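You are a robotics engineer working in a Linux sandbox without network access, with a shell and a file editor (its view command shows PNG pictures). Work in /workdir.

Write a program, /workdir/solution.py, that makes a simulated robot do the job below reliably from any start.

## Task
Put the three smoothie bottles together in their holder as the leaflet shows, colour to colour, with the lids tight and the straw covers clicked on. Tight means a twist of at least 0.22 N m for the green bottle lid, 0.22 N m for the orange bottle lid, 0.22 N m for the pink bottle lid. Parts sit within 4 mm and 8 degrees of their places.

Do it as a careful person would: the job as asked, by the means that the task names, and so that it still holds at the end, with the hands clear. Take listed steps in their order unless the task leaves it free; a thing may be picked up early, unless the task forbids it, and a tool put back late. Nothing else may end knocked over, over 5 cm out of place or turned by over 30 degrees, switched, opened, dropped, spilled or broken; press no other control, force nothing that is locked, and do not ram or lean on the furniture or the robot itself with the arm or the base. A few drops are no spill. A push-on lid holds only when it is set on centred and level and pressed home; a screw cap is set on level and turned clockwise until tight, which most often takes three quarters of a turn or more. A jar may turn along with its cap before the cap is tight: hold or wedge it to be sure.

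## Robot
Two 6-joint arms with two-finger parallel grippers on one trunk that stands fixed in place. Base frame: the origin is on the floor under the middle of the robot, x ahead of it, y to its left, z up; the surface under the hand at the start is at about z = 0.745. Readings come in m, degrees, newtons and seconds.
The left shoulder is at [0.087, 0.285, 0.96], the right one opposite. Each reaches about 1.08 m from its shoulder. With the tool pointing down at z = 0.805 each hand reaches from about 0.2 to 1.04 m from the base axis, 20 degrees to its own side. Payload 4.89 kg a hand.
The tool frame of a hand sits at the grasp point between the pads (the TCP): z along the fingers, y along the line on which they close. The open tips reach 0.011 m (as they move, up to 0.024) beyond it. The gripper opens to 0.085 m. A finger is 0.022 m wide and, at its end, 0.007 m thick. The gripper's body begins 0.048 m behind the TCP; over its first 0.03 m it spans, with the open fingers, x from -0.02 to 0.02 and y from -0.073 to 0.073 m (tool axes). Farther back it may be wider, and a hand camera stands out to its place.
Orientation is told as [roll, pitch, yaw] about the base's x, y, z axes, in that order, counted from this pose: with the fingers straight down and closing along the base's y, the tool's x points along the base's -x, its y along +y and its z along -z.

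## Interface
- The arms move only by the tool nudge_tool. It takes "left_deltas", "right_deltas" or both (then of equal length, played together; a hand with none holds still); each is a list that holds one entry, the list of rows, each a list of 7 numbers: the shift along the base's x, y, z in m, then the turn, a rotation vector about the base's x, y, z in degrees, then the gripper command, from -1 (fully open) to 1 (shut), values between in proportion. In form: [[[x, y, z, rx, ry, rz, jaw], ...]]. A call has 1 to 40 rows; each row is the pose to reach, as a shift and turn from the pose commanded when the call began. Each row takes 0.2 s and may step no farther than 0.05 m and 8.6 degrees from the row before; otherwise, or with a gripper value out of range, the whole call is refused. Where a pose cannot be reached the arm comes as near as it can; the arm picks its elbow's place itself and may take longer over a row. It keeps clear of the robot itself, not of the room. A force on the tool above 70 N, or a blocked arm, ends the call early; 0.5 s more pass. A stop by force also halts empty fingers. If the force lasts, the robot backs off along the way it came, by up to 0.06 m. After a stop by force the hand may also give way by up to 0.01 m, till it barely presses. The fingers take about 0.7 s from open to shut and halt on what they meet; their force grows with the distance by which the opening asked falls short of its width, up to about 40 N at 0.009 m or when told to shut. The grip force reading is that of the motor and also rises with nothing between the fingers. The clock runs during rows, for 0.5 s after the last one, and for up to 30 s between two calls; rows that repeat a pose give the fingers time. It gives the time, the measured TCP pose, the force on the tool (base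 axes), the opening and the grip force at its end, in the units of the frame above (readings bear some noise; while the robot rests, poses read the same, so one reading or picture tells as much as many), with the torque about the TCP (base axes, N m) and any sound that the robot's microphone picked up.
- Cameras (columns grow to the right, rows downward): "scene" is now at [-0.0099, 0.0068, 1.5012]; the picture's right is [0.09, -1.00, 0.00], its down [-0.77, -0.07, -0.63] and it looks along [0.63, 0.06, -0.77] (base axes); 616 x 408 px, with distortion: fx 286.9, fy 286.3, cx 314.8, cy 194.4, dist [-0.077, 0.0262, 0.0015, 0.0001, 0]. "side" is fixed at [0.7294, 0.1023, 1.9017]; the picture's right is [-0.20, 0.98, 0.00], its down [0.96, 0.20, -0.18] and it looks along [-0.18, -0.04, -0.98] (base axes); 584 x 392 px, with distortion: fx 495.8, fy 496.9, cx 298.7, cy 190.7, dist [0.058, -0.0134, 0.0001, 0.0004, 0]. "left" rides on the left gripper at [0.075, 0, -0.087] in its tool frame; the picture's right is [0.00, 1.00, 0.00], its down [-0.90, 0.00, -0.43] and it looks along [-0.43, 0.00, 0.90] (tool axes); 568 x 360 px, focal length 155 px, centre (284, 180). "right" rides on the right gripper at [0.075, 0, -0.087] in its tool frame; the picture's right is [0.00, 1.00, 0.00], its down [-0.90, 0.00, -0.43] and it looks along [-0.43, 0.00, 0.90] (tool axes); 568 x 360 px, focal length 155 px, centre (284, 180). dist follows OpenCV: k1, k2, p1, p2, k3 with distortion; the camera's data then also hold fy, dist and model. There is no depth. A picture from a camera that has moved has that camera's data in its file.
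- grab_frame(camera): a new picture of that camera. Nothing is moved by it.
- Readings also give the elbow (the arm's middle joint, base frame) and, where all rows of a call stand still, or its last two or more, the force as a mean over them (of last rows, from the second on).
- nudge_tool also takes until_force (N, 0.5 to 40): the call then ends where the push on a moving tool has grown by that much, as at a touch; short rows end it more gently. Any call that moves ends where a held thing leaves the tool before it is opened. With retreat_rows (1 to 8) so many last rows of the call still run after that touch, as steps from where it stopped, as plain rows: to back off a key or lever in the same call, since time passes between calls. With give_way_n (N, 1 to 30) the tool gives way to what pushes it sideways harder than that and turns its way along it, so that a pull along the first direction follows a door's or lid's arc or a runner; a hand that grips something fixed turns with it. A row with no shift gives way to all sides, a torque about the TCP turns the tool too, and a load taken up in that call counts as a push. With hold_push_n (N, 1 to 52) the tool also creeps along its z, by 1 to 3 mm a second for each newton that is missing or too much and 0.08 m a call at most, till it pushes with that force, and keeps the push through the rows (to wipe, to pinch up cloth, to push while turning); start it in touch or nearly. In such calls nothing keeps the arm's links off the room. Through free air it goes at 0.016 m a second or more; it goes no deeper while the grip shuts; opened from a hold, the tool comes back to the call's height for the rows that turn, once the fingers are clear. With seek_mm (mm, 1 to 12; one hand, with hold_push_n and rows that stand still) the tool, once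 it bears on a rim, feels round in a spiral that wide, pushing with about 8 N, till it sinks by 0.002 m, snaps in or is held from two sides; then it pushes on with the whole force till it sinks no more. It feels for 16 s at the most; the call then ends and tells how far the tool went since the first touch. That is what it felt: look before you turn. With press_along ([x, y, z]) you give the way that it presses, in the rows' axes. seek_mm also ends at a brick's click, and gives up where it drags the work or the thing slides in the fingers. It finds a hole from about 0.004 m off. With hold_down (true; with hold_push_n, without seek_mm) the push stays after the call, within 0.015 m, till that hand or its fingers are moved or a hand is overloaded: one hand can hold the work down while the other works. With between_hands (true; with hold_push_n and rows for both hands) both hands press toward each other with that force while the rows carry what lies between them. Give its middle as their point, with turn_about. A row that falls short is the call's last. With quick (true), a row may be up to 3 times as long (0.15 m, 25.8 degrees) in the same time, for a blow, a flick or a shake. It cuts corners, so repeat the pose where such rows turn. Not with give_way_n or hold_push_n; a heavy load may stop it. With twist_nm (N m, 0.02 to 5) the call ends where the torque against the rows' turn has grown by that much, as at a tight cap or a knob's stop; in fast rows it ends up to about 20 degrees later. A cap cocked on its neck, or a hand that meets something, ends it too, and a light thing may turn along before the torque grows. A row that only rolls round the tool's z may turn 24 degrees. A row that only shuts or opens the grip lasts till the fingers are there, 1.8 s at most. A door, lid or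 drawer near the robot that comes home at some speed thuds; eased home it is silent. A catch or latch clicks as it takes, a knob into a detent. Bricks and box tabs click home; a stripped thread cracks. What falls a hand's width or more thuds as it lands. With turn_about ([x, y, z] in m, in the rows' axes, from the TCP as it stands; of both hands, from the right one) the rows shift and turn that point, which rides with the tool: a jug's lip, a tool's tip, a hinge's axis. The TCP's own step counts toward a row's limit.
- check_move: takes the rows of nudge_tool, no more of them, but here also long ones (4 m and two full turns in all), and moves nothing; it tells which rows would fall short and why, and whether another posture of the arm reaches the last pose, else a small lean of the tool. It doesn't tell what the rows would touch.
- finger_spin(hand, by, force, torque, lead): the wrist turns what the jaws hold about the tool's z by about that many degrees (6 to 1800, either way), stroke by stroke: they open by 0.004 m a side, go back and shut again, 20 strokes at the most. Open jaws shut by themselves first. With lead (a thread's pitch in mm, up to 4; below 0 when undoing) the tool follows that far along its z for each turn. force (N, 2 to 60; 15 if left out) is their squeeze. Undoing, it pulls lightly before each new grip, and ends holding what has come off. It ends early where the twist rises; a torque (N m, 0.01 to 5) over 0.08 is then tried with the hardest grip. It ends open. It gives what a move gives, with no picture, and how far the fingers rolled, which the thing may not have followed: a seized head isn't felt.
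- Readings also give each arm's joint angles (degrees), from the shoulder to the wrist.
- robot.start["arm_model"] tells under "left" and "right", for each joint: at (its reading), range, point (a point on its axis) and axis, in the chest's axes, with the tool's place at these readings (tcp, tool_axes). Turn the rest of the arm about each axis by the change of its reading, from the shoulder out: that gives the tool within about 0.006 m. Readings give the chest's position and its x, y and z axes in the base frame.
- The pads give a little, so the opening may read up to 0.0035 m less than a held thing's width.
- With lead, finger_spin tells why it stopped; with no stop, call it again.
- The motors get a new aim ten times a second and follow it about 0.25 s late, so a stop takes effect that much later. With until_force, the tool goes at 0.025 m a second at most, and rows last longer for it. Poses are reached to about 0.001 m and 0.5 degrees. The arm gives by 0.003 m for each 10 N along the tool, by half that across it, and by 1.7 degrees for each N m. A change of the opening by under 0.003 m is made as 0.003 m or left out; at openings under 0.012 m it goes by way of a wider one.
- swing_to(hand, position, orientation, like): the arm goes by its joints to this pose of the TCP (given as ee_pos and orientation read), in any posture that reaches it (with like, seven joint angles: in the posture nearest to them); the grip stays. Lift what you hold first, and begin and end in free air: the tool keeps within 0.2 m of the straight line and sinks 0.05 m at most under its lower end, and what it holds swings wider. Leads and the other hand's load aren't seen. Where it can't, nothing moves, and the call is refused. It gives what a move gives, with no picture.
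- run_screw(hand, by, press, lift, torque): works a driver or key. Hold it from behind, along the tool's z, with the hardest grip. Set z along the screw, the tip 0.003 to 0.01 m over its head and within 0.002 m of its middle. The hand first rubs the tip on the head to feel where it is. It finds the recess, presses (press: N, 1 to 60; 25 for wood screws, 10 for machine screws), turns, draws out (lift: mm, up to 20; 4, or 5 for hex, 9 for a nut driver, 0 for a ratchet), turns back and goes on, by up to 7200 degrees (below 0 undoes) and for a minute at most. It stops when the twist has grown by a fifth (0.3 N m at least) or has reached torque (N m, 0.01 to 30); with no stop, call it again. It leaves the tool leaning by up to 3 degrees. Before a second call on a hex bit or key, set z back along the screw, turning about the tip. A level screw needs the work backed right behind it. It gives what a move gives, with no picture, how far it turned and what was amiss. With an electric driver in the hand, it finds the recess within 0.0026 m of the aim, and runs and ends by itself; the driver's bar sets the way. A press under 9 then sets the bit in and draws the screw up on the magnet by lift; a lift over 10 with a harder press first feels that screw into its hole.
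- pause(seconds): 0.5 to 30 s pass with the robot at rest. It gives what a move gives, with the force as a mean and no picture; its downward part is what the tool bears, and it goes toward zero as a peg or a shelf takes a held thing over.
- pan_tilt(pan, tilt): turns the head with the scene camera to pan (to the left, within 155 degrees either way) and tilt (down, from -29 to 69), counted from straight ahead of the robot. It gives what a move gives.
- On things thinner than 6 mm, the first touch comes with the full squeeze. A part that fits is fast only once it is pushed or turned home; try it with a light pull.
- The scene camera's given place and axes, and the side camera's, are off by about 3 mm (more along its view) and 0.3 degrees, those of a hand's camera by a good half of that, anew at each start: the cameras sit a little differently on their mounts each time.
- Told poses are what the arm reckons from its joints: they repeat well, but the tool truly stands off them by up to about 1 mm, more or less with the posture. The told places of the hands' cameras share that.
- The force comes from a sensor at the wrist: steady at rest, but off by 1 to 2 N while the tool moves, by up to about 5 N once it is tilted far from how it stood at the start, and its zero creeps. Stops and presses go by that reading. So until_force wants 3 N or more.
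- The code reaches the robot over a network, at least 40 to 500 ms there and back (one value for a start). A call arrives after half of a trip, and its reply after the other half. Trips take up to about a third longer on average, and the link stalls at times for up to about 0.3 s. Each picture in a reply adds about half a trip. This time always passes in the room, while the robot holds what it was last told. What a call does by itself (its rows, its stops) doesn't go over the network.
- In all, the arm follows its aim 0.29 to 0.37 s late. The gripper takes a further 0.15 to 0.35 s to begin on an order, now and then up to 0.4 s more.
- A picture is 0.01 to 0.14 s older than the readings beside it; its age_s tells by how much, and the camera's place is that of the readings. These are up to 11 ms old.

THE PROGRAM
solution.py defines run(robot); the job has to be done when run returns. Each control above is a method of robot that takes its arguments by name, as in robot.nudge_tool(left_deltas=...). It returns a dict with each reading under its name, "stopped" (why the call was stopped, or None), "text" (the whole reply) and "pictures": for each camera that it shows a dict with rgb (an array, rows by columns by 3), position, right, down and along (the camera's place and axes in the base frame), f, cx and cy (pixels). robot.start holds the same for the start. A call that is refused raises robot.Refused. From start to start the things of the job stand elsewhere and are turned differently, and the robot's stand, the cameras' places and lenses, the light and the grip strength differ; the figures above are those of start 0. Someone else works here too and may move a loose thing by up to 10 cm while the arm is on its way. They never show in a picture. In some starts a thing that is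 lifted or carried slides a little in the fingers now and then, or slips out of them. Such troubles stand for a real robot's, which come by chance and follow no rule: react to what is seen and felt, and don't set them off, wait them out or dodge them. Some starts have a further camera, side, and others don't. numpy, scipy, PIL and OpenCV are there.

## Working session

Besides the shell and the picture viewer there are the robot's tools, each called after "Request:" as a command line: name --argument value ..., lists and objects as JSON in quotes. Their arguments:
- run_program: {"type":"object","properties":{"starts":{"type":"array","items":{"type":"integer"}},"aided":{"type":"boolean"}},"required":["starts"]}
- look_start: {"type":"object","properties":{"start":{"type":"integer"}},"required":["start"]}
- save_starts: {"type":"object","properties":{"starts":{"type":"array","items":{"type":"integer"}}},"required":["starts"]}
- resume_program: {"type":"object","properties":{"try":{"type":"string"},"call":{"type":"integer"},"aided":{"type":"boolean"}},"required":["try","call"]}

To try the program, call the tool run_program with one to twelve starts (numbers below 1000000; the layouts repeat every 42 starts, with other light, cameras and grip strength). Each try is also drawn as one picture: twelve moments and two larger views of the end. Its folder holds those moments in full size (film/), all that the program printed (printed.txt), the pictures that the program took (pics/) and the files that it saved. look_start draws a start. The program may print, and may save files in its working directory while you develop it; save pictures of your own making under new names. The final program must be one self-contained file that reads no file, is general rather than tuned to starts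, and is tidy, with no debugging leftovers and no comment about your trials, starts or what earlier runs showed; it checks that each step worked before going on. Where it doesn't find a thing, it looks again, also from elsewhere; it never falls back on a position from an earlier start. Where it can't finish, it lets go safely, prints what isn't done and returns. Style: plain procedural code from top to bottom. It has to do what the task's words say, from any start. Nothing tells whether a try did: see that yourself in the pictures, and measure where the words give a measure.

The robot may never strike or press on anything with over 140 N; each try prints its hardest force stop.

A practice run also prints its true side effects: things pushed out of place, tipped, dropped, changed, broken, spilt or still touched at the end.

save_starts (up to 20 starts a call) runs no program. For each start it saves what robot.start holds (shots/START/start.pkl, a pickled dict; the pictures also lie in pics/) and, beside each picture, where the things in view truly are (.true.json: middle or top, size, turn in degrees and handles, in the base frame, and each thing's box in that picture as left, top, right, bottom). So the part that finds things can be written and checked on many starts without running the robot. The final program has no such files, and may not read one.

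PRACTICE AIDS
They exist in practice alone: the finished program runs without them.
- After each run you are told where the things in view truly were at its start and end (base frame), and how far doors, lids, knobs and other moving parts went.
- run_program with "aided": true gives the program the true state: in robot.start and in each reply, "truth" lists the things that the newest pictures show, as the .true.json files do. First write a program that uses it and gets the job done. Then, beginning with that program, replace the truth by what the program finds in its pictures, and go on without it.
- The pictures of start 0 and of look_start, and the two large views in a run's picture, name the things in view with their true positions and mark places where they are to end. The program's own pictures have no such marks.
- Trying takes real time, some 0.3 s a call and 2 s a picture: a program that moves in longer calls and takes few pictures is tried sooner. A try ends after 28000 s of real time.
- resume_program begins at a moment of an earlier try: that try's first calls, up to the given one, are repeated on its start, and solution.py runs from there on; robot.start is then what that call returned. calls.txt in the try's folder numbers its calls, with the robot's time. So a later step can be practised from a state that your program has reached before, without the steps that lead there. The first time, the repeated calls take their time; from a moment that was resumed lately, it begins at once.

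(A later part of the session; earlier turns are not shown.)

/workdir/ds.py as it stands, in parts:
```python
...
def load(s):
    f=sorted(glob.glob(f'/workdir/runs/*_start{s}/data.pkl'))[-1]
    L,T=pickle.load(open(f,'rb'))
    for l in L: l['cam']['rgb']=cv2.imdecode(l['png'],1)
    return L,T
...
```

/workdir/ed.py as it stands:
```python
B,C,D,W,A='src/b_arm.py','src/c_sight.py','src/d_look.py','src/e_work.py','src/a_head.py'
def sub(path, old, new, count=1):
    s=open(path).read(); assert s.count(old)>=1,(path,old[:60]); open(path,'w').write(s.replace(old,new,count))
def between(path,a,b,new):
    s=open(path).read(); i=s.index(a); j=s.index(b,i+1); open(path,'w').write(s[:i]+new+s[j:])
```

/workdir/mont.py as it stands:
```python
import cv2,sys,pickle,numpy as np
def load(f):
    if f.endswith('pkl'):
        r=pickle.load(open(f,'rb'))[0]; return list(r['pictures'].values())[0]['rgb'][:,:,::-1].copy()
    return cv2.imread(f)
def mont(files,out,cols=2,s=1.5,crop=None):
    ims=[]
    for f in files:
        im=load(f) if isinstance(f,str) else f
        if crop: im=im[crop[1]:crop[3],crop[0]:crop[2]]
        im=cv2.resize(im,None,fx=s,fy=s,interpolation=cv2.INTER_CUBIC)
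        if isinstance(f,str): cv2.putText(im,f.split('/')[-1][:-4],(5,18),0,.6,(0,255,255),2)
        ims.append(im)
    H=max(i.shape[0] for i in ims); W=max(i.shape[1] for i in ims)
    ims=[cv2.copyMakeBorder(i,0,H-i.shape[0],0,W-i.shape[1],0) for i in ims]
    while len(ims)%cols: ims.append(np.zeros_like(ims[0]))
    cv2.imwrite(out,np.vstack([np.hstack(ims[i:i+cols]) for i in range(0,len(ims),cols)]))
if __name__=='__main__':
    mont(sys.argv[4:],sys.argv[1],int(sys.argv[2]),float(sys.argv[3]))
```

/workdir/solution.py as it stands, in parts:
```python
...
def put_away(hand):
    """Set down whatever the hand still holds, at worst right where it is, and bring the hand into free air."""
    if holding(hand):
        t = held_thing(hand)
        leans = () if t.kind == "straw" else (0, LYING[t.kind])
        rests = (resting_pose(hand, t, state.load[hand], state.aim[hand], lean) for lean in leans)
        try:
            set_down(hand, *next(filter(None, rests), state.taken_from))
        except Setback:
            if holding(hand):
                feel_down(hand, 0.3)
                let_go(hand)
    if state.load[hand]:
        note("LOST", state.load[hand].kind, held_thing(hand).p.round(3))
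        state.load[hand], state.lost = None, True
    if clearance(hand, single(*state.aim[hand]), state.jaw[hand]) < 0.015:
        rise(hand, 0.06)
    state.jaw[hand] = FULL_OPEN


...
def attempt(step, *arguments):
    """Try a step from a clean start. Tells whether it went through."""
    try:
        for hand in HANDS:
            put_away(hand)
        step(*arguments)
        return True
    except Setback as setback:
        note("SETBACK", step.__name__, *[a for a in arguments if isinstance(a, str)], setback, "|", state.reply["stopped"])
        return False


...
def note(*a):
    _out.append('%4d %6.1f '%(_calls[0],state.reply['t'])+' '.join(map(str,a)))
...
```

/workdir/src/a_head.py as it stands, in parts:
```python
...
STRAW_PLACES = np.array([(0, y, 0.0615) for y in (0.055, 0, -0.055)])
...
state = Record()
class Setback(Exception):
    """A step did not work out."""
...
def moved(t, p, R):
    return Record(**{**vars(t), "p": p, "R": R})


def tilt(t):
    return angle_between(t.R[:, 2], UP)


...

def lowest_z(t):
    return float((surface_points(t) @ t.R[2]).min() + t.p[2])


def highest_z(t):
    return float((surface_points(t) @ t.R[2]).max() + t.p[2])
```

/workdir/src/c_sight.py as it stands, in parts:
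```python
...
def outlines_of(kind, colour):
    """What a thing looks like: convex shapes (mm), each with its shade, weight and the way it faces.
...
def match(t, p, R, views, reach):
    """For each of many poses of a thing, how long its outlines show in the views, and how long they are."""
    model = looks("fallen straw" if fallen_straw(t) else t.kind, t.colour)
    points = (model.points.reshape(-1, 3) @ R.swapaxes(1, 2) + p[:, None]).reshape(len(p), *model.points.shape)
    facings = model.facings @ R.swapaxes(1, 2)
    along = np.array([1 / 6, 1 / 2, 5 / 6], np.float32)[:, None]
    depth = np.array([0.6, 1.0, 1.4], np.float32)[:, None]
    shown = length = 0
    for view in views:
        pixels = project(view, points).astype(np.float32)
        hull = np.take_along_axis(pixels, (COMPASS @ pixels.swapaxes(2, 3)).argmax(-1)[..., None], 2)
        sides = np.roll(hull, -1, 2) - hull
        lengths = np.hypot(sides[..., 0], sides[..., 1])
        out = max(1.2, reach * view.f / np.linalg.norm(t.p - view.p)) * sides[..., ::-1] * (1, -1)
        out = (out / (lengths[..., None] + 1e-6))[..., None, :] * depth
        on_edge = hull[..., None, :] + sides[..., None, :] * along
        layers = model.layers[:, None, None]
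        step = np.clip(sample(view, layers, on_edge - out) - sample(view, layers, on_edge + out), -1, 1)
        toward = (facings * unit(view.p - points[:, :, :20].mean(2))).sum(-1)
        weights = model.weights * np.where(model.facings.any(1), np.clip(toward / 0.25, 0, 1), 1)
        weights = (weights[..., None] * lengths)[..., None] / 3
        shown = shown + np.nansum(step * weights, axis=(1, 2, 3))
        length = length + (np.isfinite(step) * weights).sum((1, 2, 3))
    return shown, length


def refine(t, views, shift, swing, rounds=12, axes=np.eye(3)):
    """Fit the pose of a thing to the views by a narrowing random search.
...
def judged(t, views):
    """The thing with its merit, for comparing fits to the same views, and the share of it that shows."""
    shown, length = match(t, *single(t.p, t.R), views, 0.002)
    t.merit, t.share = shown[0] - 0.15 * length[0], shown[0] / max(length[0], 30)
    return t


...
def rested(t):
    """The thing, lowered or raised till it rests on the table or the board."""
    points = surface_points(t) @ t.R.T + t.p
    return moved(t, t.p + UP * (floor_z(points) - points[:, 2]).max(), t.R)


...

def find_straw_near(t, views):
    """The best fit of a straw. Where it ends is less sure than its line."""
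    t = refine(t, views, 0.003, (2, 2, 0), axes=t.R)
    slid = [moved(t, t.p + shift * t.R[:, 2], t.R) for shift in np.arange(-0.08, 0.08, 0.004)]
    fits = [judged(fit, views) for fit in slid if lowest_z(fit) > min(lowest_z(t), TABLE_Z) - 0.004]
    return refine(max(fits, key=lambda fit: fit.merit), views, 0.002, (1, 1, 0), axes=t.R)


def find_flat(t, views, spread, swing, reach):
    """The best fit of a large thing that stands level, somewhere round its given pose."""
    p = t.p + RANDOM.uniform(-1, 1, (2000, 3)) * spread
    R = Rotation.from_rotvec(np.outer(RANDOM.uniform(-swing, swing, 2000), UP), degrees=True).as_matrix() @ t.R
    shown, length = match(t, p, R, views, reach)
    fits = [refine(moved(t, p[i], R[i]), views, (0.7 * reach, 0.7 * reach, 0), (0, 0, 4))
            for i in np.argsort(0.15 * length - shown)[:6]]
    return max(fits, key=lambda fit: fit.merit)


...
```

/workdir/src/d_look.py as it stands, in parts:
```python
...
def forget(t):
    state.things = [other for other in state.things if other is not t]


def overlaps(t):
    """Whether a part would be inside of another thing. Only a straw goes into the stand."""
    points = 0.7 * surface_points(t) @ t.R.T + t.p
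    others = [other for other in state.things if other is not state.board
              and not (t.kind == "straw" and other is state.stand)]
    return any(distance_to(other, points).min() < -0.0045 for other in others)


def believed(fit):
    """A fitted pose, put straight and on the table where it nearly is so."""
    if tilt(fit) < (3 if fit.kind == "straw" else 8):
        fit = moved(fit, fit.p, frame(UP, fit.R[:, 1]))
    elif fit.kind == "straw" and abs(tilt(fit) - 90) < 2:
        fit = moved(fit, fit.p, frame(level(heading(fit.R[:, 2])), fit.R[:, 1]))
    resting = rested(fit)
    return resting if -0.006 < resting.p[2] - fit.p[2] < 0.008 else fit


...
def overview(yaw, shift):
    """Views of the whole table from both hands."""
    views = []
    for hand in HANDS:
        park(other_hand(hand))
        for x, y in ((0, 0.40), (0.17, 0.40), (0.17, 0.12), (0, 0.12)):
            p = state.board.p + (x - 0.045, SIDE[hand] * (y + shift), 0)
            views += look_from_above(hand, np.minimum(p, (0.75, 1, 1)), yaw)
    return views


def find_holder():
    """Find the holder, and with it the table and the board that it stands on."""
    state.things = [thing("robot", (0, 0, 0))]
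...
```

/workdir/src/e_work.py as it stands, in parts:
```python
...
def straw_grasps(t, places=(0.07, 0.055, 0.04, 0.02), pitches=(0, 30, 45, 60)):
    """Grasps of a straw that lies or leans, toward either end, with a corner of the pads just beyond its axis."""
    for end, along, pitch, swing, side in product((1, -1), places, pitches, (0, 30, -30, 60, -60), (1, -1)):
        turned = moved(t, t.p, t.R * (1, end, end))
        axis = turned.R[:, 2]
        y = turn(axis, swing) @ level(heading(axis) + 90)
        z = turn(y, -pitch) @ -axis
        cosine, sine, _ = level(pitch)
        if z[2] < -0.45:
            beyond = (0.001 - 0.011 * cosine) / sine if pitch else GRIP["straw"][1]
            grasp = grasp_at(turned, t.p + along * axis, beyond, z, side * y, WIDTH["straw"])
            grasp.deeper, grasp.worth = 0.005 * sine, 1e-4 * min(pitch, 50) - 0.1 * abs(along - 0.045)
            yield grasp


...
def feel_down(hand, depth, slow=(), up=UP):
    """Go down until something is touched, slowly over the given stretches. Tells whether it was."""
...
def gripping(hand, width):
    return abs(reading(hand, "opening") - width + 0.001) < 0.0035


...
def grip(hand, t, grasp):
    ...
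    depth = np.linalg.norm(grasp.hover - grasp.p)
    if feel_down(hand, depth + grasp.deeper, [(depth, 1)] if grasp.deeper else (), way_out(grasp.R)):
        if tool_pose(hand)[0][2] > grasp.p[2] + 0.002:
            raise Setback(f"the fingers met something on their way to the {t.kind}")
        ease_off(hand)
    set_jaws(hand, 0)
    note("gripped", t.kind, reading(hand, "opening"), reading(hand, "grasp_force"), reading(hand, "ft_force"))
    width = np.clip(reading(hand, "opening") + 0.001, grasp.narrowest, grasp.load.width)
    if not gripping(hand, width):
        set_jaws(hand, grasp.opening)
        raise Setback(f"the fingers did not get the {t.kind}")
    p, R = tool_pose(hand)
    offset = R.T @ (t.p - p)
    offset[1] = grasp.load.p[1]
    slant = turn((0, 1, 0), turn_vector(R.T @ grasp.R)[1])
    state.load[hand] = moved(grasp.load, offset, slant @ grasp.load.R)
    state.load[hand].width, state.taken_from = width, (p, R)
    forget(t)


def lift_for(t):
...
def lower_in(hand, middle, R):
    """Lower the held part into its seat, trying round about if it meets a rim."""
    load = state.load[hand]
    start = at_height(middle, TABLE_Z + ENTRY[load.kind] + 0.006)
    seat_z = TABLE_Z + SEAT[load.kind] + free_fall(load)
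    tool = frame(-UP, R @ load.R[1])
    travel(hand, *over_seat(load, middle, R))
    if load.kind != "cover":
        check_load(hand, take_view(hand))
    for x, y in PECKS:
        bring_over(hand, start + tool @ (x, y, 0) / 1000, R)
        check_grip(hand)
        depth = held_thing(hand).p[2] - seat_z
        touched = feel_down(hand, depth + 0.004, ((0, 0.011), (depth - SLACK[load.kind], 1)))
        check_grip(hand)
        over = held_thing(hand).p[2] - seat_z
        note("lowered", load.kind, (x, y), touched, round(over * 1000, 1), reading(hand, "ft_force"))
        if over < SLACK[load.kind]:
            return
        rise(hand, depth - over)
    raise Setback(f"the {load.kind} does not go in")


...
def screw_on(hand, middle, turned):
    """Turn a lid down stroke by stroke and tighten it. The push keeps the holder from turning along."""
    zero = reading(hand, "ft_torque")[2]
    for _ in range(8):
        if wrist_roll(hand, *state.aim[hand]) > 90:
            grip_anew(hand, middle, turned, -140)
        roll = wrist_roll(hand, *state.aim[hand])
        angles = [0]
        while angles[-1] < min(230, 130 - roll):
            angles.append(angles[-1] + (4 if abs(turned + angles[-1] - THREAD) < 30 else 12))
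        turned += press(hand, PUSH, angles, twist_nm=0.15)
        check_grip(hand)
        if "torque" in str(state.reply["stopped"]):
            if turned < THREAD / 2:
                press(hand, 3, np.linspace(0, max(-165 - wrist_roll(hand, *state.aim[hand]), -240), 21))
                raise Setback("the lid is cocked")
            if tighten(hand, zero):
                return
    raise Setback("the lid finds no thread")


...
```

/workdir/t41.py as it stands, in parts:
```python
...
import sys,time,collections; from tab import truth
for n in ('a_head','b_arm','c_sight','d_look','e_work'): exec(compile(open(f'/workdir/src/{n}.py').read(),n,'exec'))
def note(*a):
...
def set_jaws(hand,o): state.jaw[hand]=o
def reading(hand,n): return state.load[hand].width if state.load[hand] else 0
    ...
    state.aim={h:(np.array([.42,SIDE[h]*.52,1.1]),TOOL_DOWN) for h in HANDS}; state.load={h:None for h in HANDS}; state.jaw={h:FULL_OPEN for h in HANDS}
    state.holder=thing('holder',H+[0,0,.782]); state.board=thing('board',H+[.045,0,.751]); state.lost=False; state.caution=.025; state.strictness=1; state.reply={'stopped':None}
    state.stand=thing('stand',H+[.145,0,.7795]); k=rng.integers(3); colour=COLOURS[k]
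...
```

```bash
cd /workdir; python - <<'E'
exec(open('/workdir/ed.py').read())
sub(C,"    shown = length = 0\n","    shown = length = np.zeros(len(p))\n")
between(C,"def find_straw_near(t, views):","def find_flat(",'''def find_straw_near(t, views):
    """The best fit of a straw. Where it ends is less sure than its line, but it can't reach into the table."""
    def worth(fit):
        return fit.merit - 10000 * max(rested(fit).p[2] - fit.p[2] - 0.004, 0)

    for shift, swing in ((0.003, 2), (0.002, 1)):
        slid = [judged(moved(t, t.p + along * t.R[:, 2], t.R), views) for along in np.arange(-0.08, 0.08, 0.004)]
        t = refine(max(slid, key=worth), views, shift, (swing, swing, 0), axes=t.R)
    return t


''')
sub(D,"abs(tilt(fit) - 90) < 2:","abs(tilt(fit) - 90) < 3.5:")
sub(W,"grasp.deeper, grasp.worth = 0.005 * sine, 1e-4 * min(pitch, 50) - 0.1 * abs(along - 0.045)","grasp.deeper, grasp.worth = 0.006 if pitch else 0, 1e-4 * min(pitch, 50) - 0.1 * abs(along - 0.045)")
sub(D,'''yaw)
    return views


def find_holder''','''yaw)
    if len(views) < 3:
        raise Setback("the table can't be looked over")
    return views


def find_holder''')
sub(D,'''def overlaps(t):''','''def doubt(t):
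    """Forget a part, and be wary of seeing it at that place again."""
    forget(t)
    state.doubted.append(t)


def overlaps(t):''')
sub(D,'''        forget(t)
        state.doubted.append(t)
        keep_track''','''        doubt(t)
        keep_track''')
sub(W,'''    if not gripping(hand, width):
        set_jaws(hand, grasp.opening)
''','''    if not gripping(hand, width):
        if reading(hand, "opening") < 0.003:
            doubt(t)
        set_jaws(hand, grasp.opening)
''')
E
python t40.py 021_start84 612; python t37.py > /tmp/after2.txt 2>&1; paste <(cut -c1-75 /tmp/after.txt) <(cut -c1-75 /tmp/after2.txt) | grep -v "^0" | awk 'NR%5==1||NR%5==2||NR%5==3'
```

```text
612 12 [('straw', None)]
 truth {('steel straw', 0.706, -0.035, 0.841, 0), ('steel straw', 0.667, 0.005, 0.841, 0), ('steel straw', 0.568, 0.104, 0.85, 0)}
  <lambda> 9s [(0.707, -0.034, 0.841, 0, np.float64(1.98), 381, ''), (0.673, 0.007, 0.841, 4, np.float64(1.74), 250, ''), (0.761, 0.161, 0.829, 33, np.float64(1.08), 48, ''), (0.706, 0.019, 0.841, 0, np.float64(1.02), 89, '')]
    [ 0.611 -0.038  0.84 ] 1 0.78 387 err [-2.  0. -1.] 0	    [ 0.611 -0.038  0.839] 1 0.78 387 err [-2. -0. -2.] 0
    [ 0.62  -0.021  0.872] 27 0.26 52 err [ 5.  0. 37.] 0	    [0.954 0.426 0.746] 91 0.21 47 err [ 106.  334. -227.] 0
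    [0.954 0.426 0.746] 91 0.21 48 err [ 108.  335. -225.] 0	    [0.757 0.119 0.841] 0 0.21 44 err [142.  -5.  -9.] 3
    [ 0.611 -0.04   0.851] 3 0.46 181 err [-1.  1. 10.] 0	    [ 0.611 -0.038  0.839] 1 0.79 339 err [-1. -2. -2.] 0
    [0.74  0.076 0.84 ] 27 0.26 78 err [-114.  -21.  -68.] 3	    [0.74  0.076 0.841] 27 0.26 80 err [-115.  -21.  -67.] 3
    [0.951 0.426 0.749] 91 0.23 49 err [ 106.  332. -224.] 0	    [0.951 0.426 0.749] 91 0.23 49 err [ 106.  332. -224.] 0
    [0.705 0.055 0.763] 89 0.57 276 err [ -2.   0. -19.] 90	    [0.705 0.056 0.761] 89 0.57 277 err [ 1.  0. 18.] 90
    [0.705 0.073 0.761] 88 0.59 275 err [-0. -1.  1.] 90	    [0.705 0.055 0.763] 89 0.57 276 err [ -2.   0. -19.] 90
    [0.756 0.066 0.841] 0 0.5 175 err [-0. -0.  0.] 0	    [0.756 0.066 0.841] 0 0.5 175 err [-0. -0.  0.] 0
    [ 0.506 -0.171  0.764] 87 0.54 130 err [ -4.   1. -22.] 90	    [ 0.506 -0.17   0.763] 89 0.55 133 err [ -3.   1. -21.] 90
    [0.427 0.018 0.823] 59 0.71 120 err [-4.  2. 20.] 58	    [0.427 0.018 0.823] 59 0.71 120 err [-4.  2. 20.] 58
    [ 0.408 -0.024  0.867] 39 0.33 56 err [  2. -27.  80.] 58	    [ 0.407 -0.023  0.866] 39 0.34 59 err [  2. -25.  79.] 58
    [0.497 0.252 0.762] 90 0.71 335 err [-1. -1.  6.] 90	    [0.498 0.252 0.762] 90 0.71 334 err [-1. -1.  5.] 90
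    [0.513 0.163 0.797] 66 0.72 174 err [-1.  0. 12.] 112	    [0.513 0.163 0.798] 66 0.72 173 err [-1.  0. 12.] 112
    [0.511 0.162 0.823] 44 0.61 81 err [-12.   1.  31.] 112	    [ 0.608 -0.033  0.841] 0 0.27 63 err [  86. -202.   49.] 112
    [ 0.581 -0.054  0.761] 91 0.57 281 err [-1.  1.  4.] 90	    [ 0.581 -0.053  0.762] 91 0.57 280 err [-1.  0.  2.] 90
    [ 0.611 -0.209  0.768] 91 0.5 151 err [-7. -2.  1.] 90	    [ 0.611 -0.21   0.766] 89 0.48 146 err [-5. -2.  2.] 90
    [ 0.616 -0.274  0.767] 76 0.42 96 err [10. -1. 66.] 90	    [0.605 0.058 0.967] 14 0.6 68 err [-14.  97. 213.] 90
    [ 0.492 -0.003  0.762] 85 0.66 228 err [-1.  1. -1.] 90	    [ 0.492 -0.003  0.761] 85 0.66 228 err [-0.  1. -1.] 90
    [ 0.495 -0.016  0.78 ] 60 0.49 134 err [-24.   2.  -3.] 90	    [0.441 0.239 0.764] 84 0.5 126 err [-4.  0. -9.] 90
    [0.434 0.258 0.759] 85 0.48 127 err [ -1.  -0. -29.] 90	    [0.472 0.042 0.799] 55 0.5 81 err [-3. -1. 61.] 90
    [ 0.587 -0.119  0.832] 9 0.4 156 err [-1. -3. -8.] 9	    [ 0.524 -0.128  0.812] 94 0.54 154 err [  1.   1. -28.] 90
    [ 0.525 -0.128  0.812] 88 0.54 141 err [ -2.  -0. -29.] 90	    [ 0.594 -0.116  0.88 ] 9 0.5 154 err [-0. -2. 41.] 9
    [ 0.603 -0.019  0.858] 5 0.48 62 err [95. -9. 26.] 9	    [ 0.605 -0.02   0.85 ] 5 0.47 61 err [ 94. -12.  19.] 9
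```

```bash
cd /workdir; cat > build.py <<'E'
import sys,re
# usage: build.py [dev files] -> solution.py ; without dev_log the note() lines are left out
names=['a_head','b_arm','c_sight','d_look','e_work']+[n for n in sys.argv[1:] if n.startswith('dev')]
text='\n\n\n'.join(open(f'src/{n}.py').read().strip('\n') for n in names)+'\n'
if 'dev_log' not in names:
    text=re.sub(r'^ *note\(.*\n','',text,flags=re.M).replace('except Setback as setback:','except Setback:')
open('solution.py','w').write(text)
compile(text,'solution.py','exec')
E
python build.py; awk 'length>120{print FNR": "length": "$0}' solution.py; wc solution.py; python - <<'E'
import ast,collections
src=open('/workdir/solution.py').read(); T=ast.parse(src)
loads=collections.Counter(n.id for n in ast.walk(T) if isinstance(n,ast.Name) and isinstance(n.ctx,ast.Load))
for n in T.body:
    names=[n.name] if isinstance(n,(ast.FunctionDef,ast.ClassDef)) else [x.id for t in n.targets for x in ast.walk(t) if isinstance(x,ast.Name)] if isinstance(n,ast.Assign) else [a.asname or a.name for a in n.names] if isinstance(n,(ast.Import,ast.ImportFrom)) else []
    for k in names:
        if not loads[k]: print('unused',k)
for f in ast.walk(T):
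    if isinstance(f,ast.FunctionDef):
        L={n.id for n in ast.walk(f) if isinstance(n,ast.Name) and isinstance(n.ctx,ast.Load)}
        S={n.id for n in ast.walk(f) if isinstance(n,ast.Name) and isinstance(n.ctx,ast.Store)}|{a.arg for a in f.args.args}
        if S-L-{'_'}: print(f.name,S-L)
A=collections.defaultdict(set)
for n in ast.walk(T):
    if isinstance(n,ast.Attribute): A[n.attr].add(type(n.ctx).__name__)
print([k for k,v in A.items() if v=={'Store'}])
E
```

```text
510: 121:         return [(points + 1000 * place, *rest) for place in STRAW_PLACES for points, *rest in outlines_of("straw", None)]
766: 122:     points = np.stack(np.meshgrid(heights, *map(np.arange, low, high, (0.004, 0.004)), indexing="ij"), -1)[..., [1, 2, 0]]
1105: 123: SLIM = {"bottle": (0.054, 0.008, 0.044), "strainer": (-0.009, 0.006, 0.034)}  # the same and the width, for neck and basket
 1823 11019 81953 solution.py
unused lowest_z
unused run
lower_in {'touched'}
[]
```

```bash
cd /workdir; python - <<'E'
exec(open('/workdir/ed.py').read())
sub(C,'''        return [(points + 1000 * place, *rest) for place in STRAW_PLACES for points, *rest in outlines_of("straw", None)]''',
'''        straw = outlines_of("straw", None)
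        return [(points + 1000 * place, *rest) for place in STRAW_PLACES for points, *rest in straw]''')
sub(C,'''    points = np.stack(np.meshgrid(heights, *map(np.arange, low, high, (0.004, 0.004)), indexing="ij"), -1)[..., [1, 2, 0]]''',
'''    zs, xs, ys = np.meshgrid(heights, *map(np.arange, low, high, (0.004, 0.004)), indexing="ij")
    points = np.stack([xs, ys, zs], -1)''')
sub(W,'''SLIM = {"bottle": (0.054, 0.008, 0.044), "strainer": (-0.009, 0.006, 0.034)}  # the same and the width, for neck and basket''',
'''# The same, and the width there, for the bottle's neck and the strainer's basket.
SLIM = {"bottle": (0.054, 0.008, 0.044), "strainer": (-0.009, 0.006, 0.034)}''')
between(A,"def lowest_z(t):","def highest_z","")
sub(W,"        touched = feel_down(hand, depth + 0.004,","        feel_down(hand, depth + 0.004,")
sub(W,'note("lowered", load.kind, (x, y), touched,','note("lowered", load.kind, (x, y), bool(state.reply["stopped"]),')
sub(W,'''state.reply["stopped"])
        return False''','''state.reply["stopped"])
        print(f"Setback at {state.reply['t']:.0f} s: {setback}.")
        return False''')
sub('build.py',".replace('except Setback as setback:','except Setback:')","")
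E
grep -n "lowest_z" src/*.py t6.py t39.py t41.py; sed -i "s/state.reply={'stopped':None}/state.reply={'stopped':None,'t':0}/" t6.py t39.py t41.py; (timeout 280 python t6.py 5 $(seq 0 20) > /tmp/a.txt &  timeout 280 python t6.py 5 $(seq 21 41) > /tmp/b.txt; wait); cut -c1-400 /tmp/a.txt /tmp/b.txt; python build.py dev_log
```

```text
[('bottle F', 45), ('bottle RSF', 3), ('bottle SF', 15), ('cover ESF', 4), ('cover RSF', 19), ('cover SF', 40), ('lid F', 40), ('lid SF', 23), ('strainer F', 48), ('strainer RSF', 2), ('strainer SF', 13), ('straw F', 63)]
```

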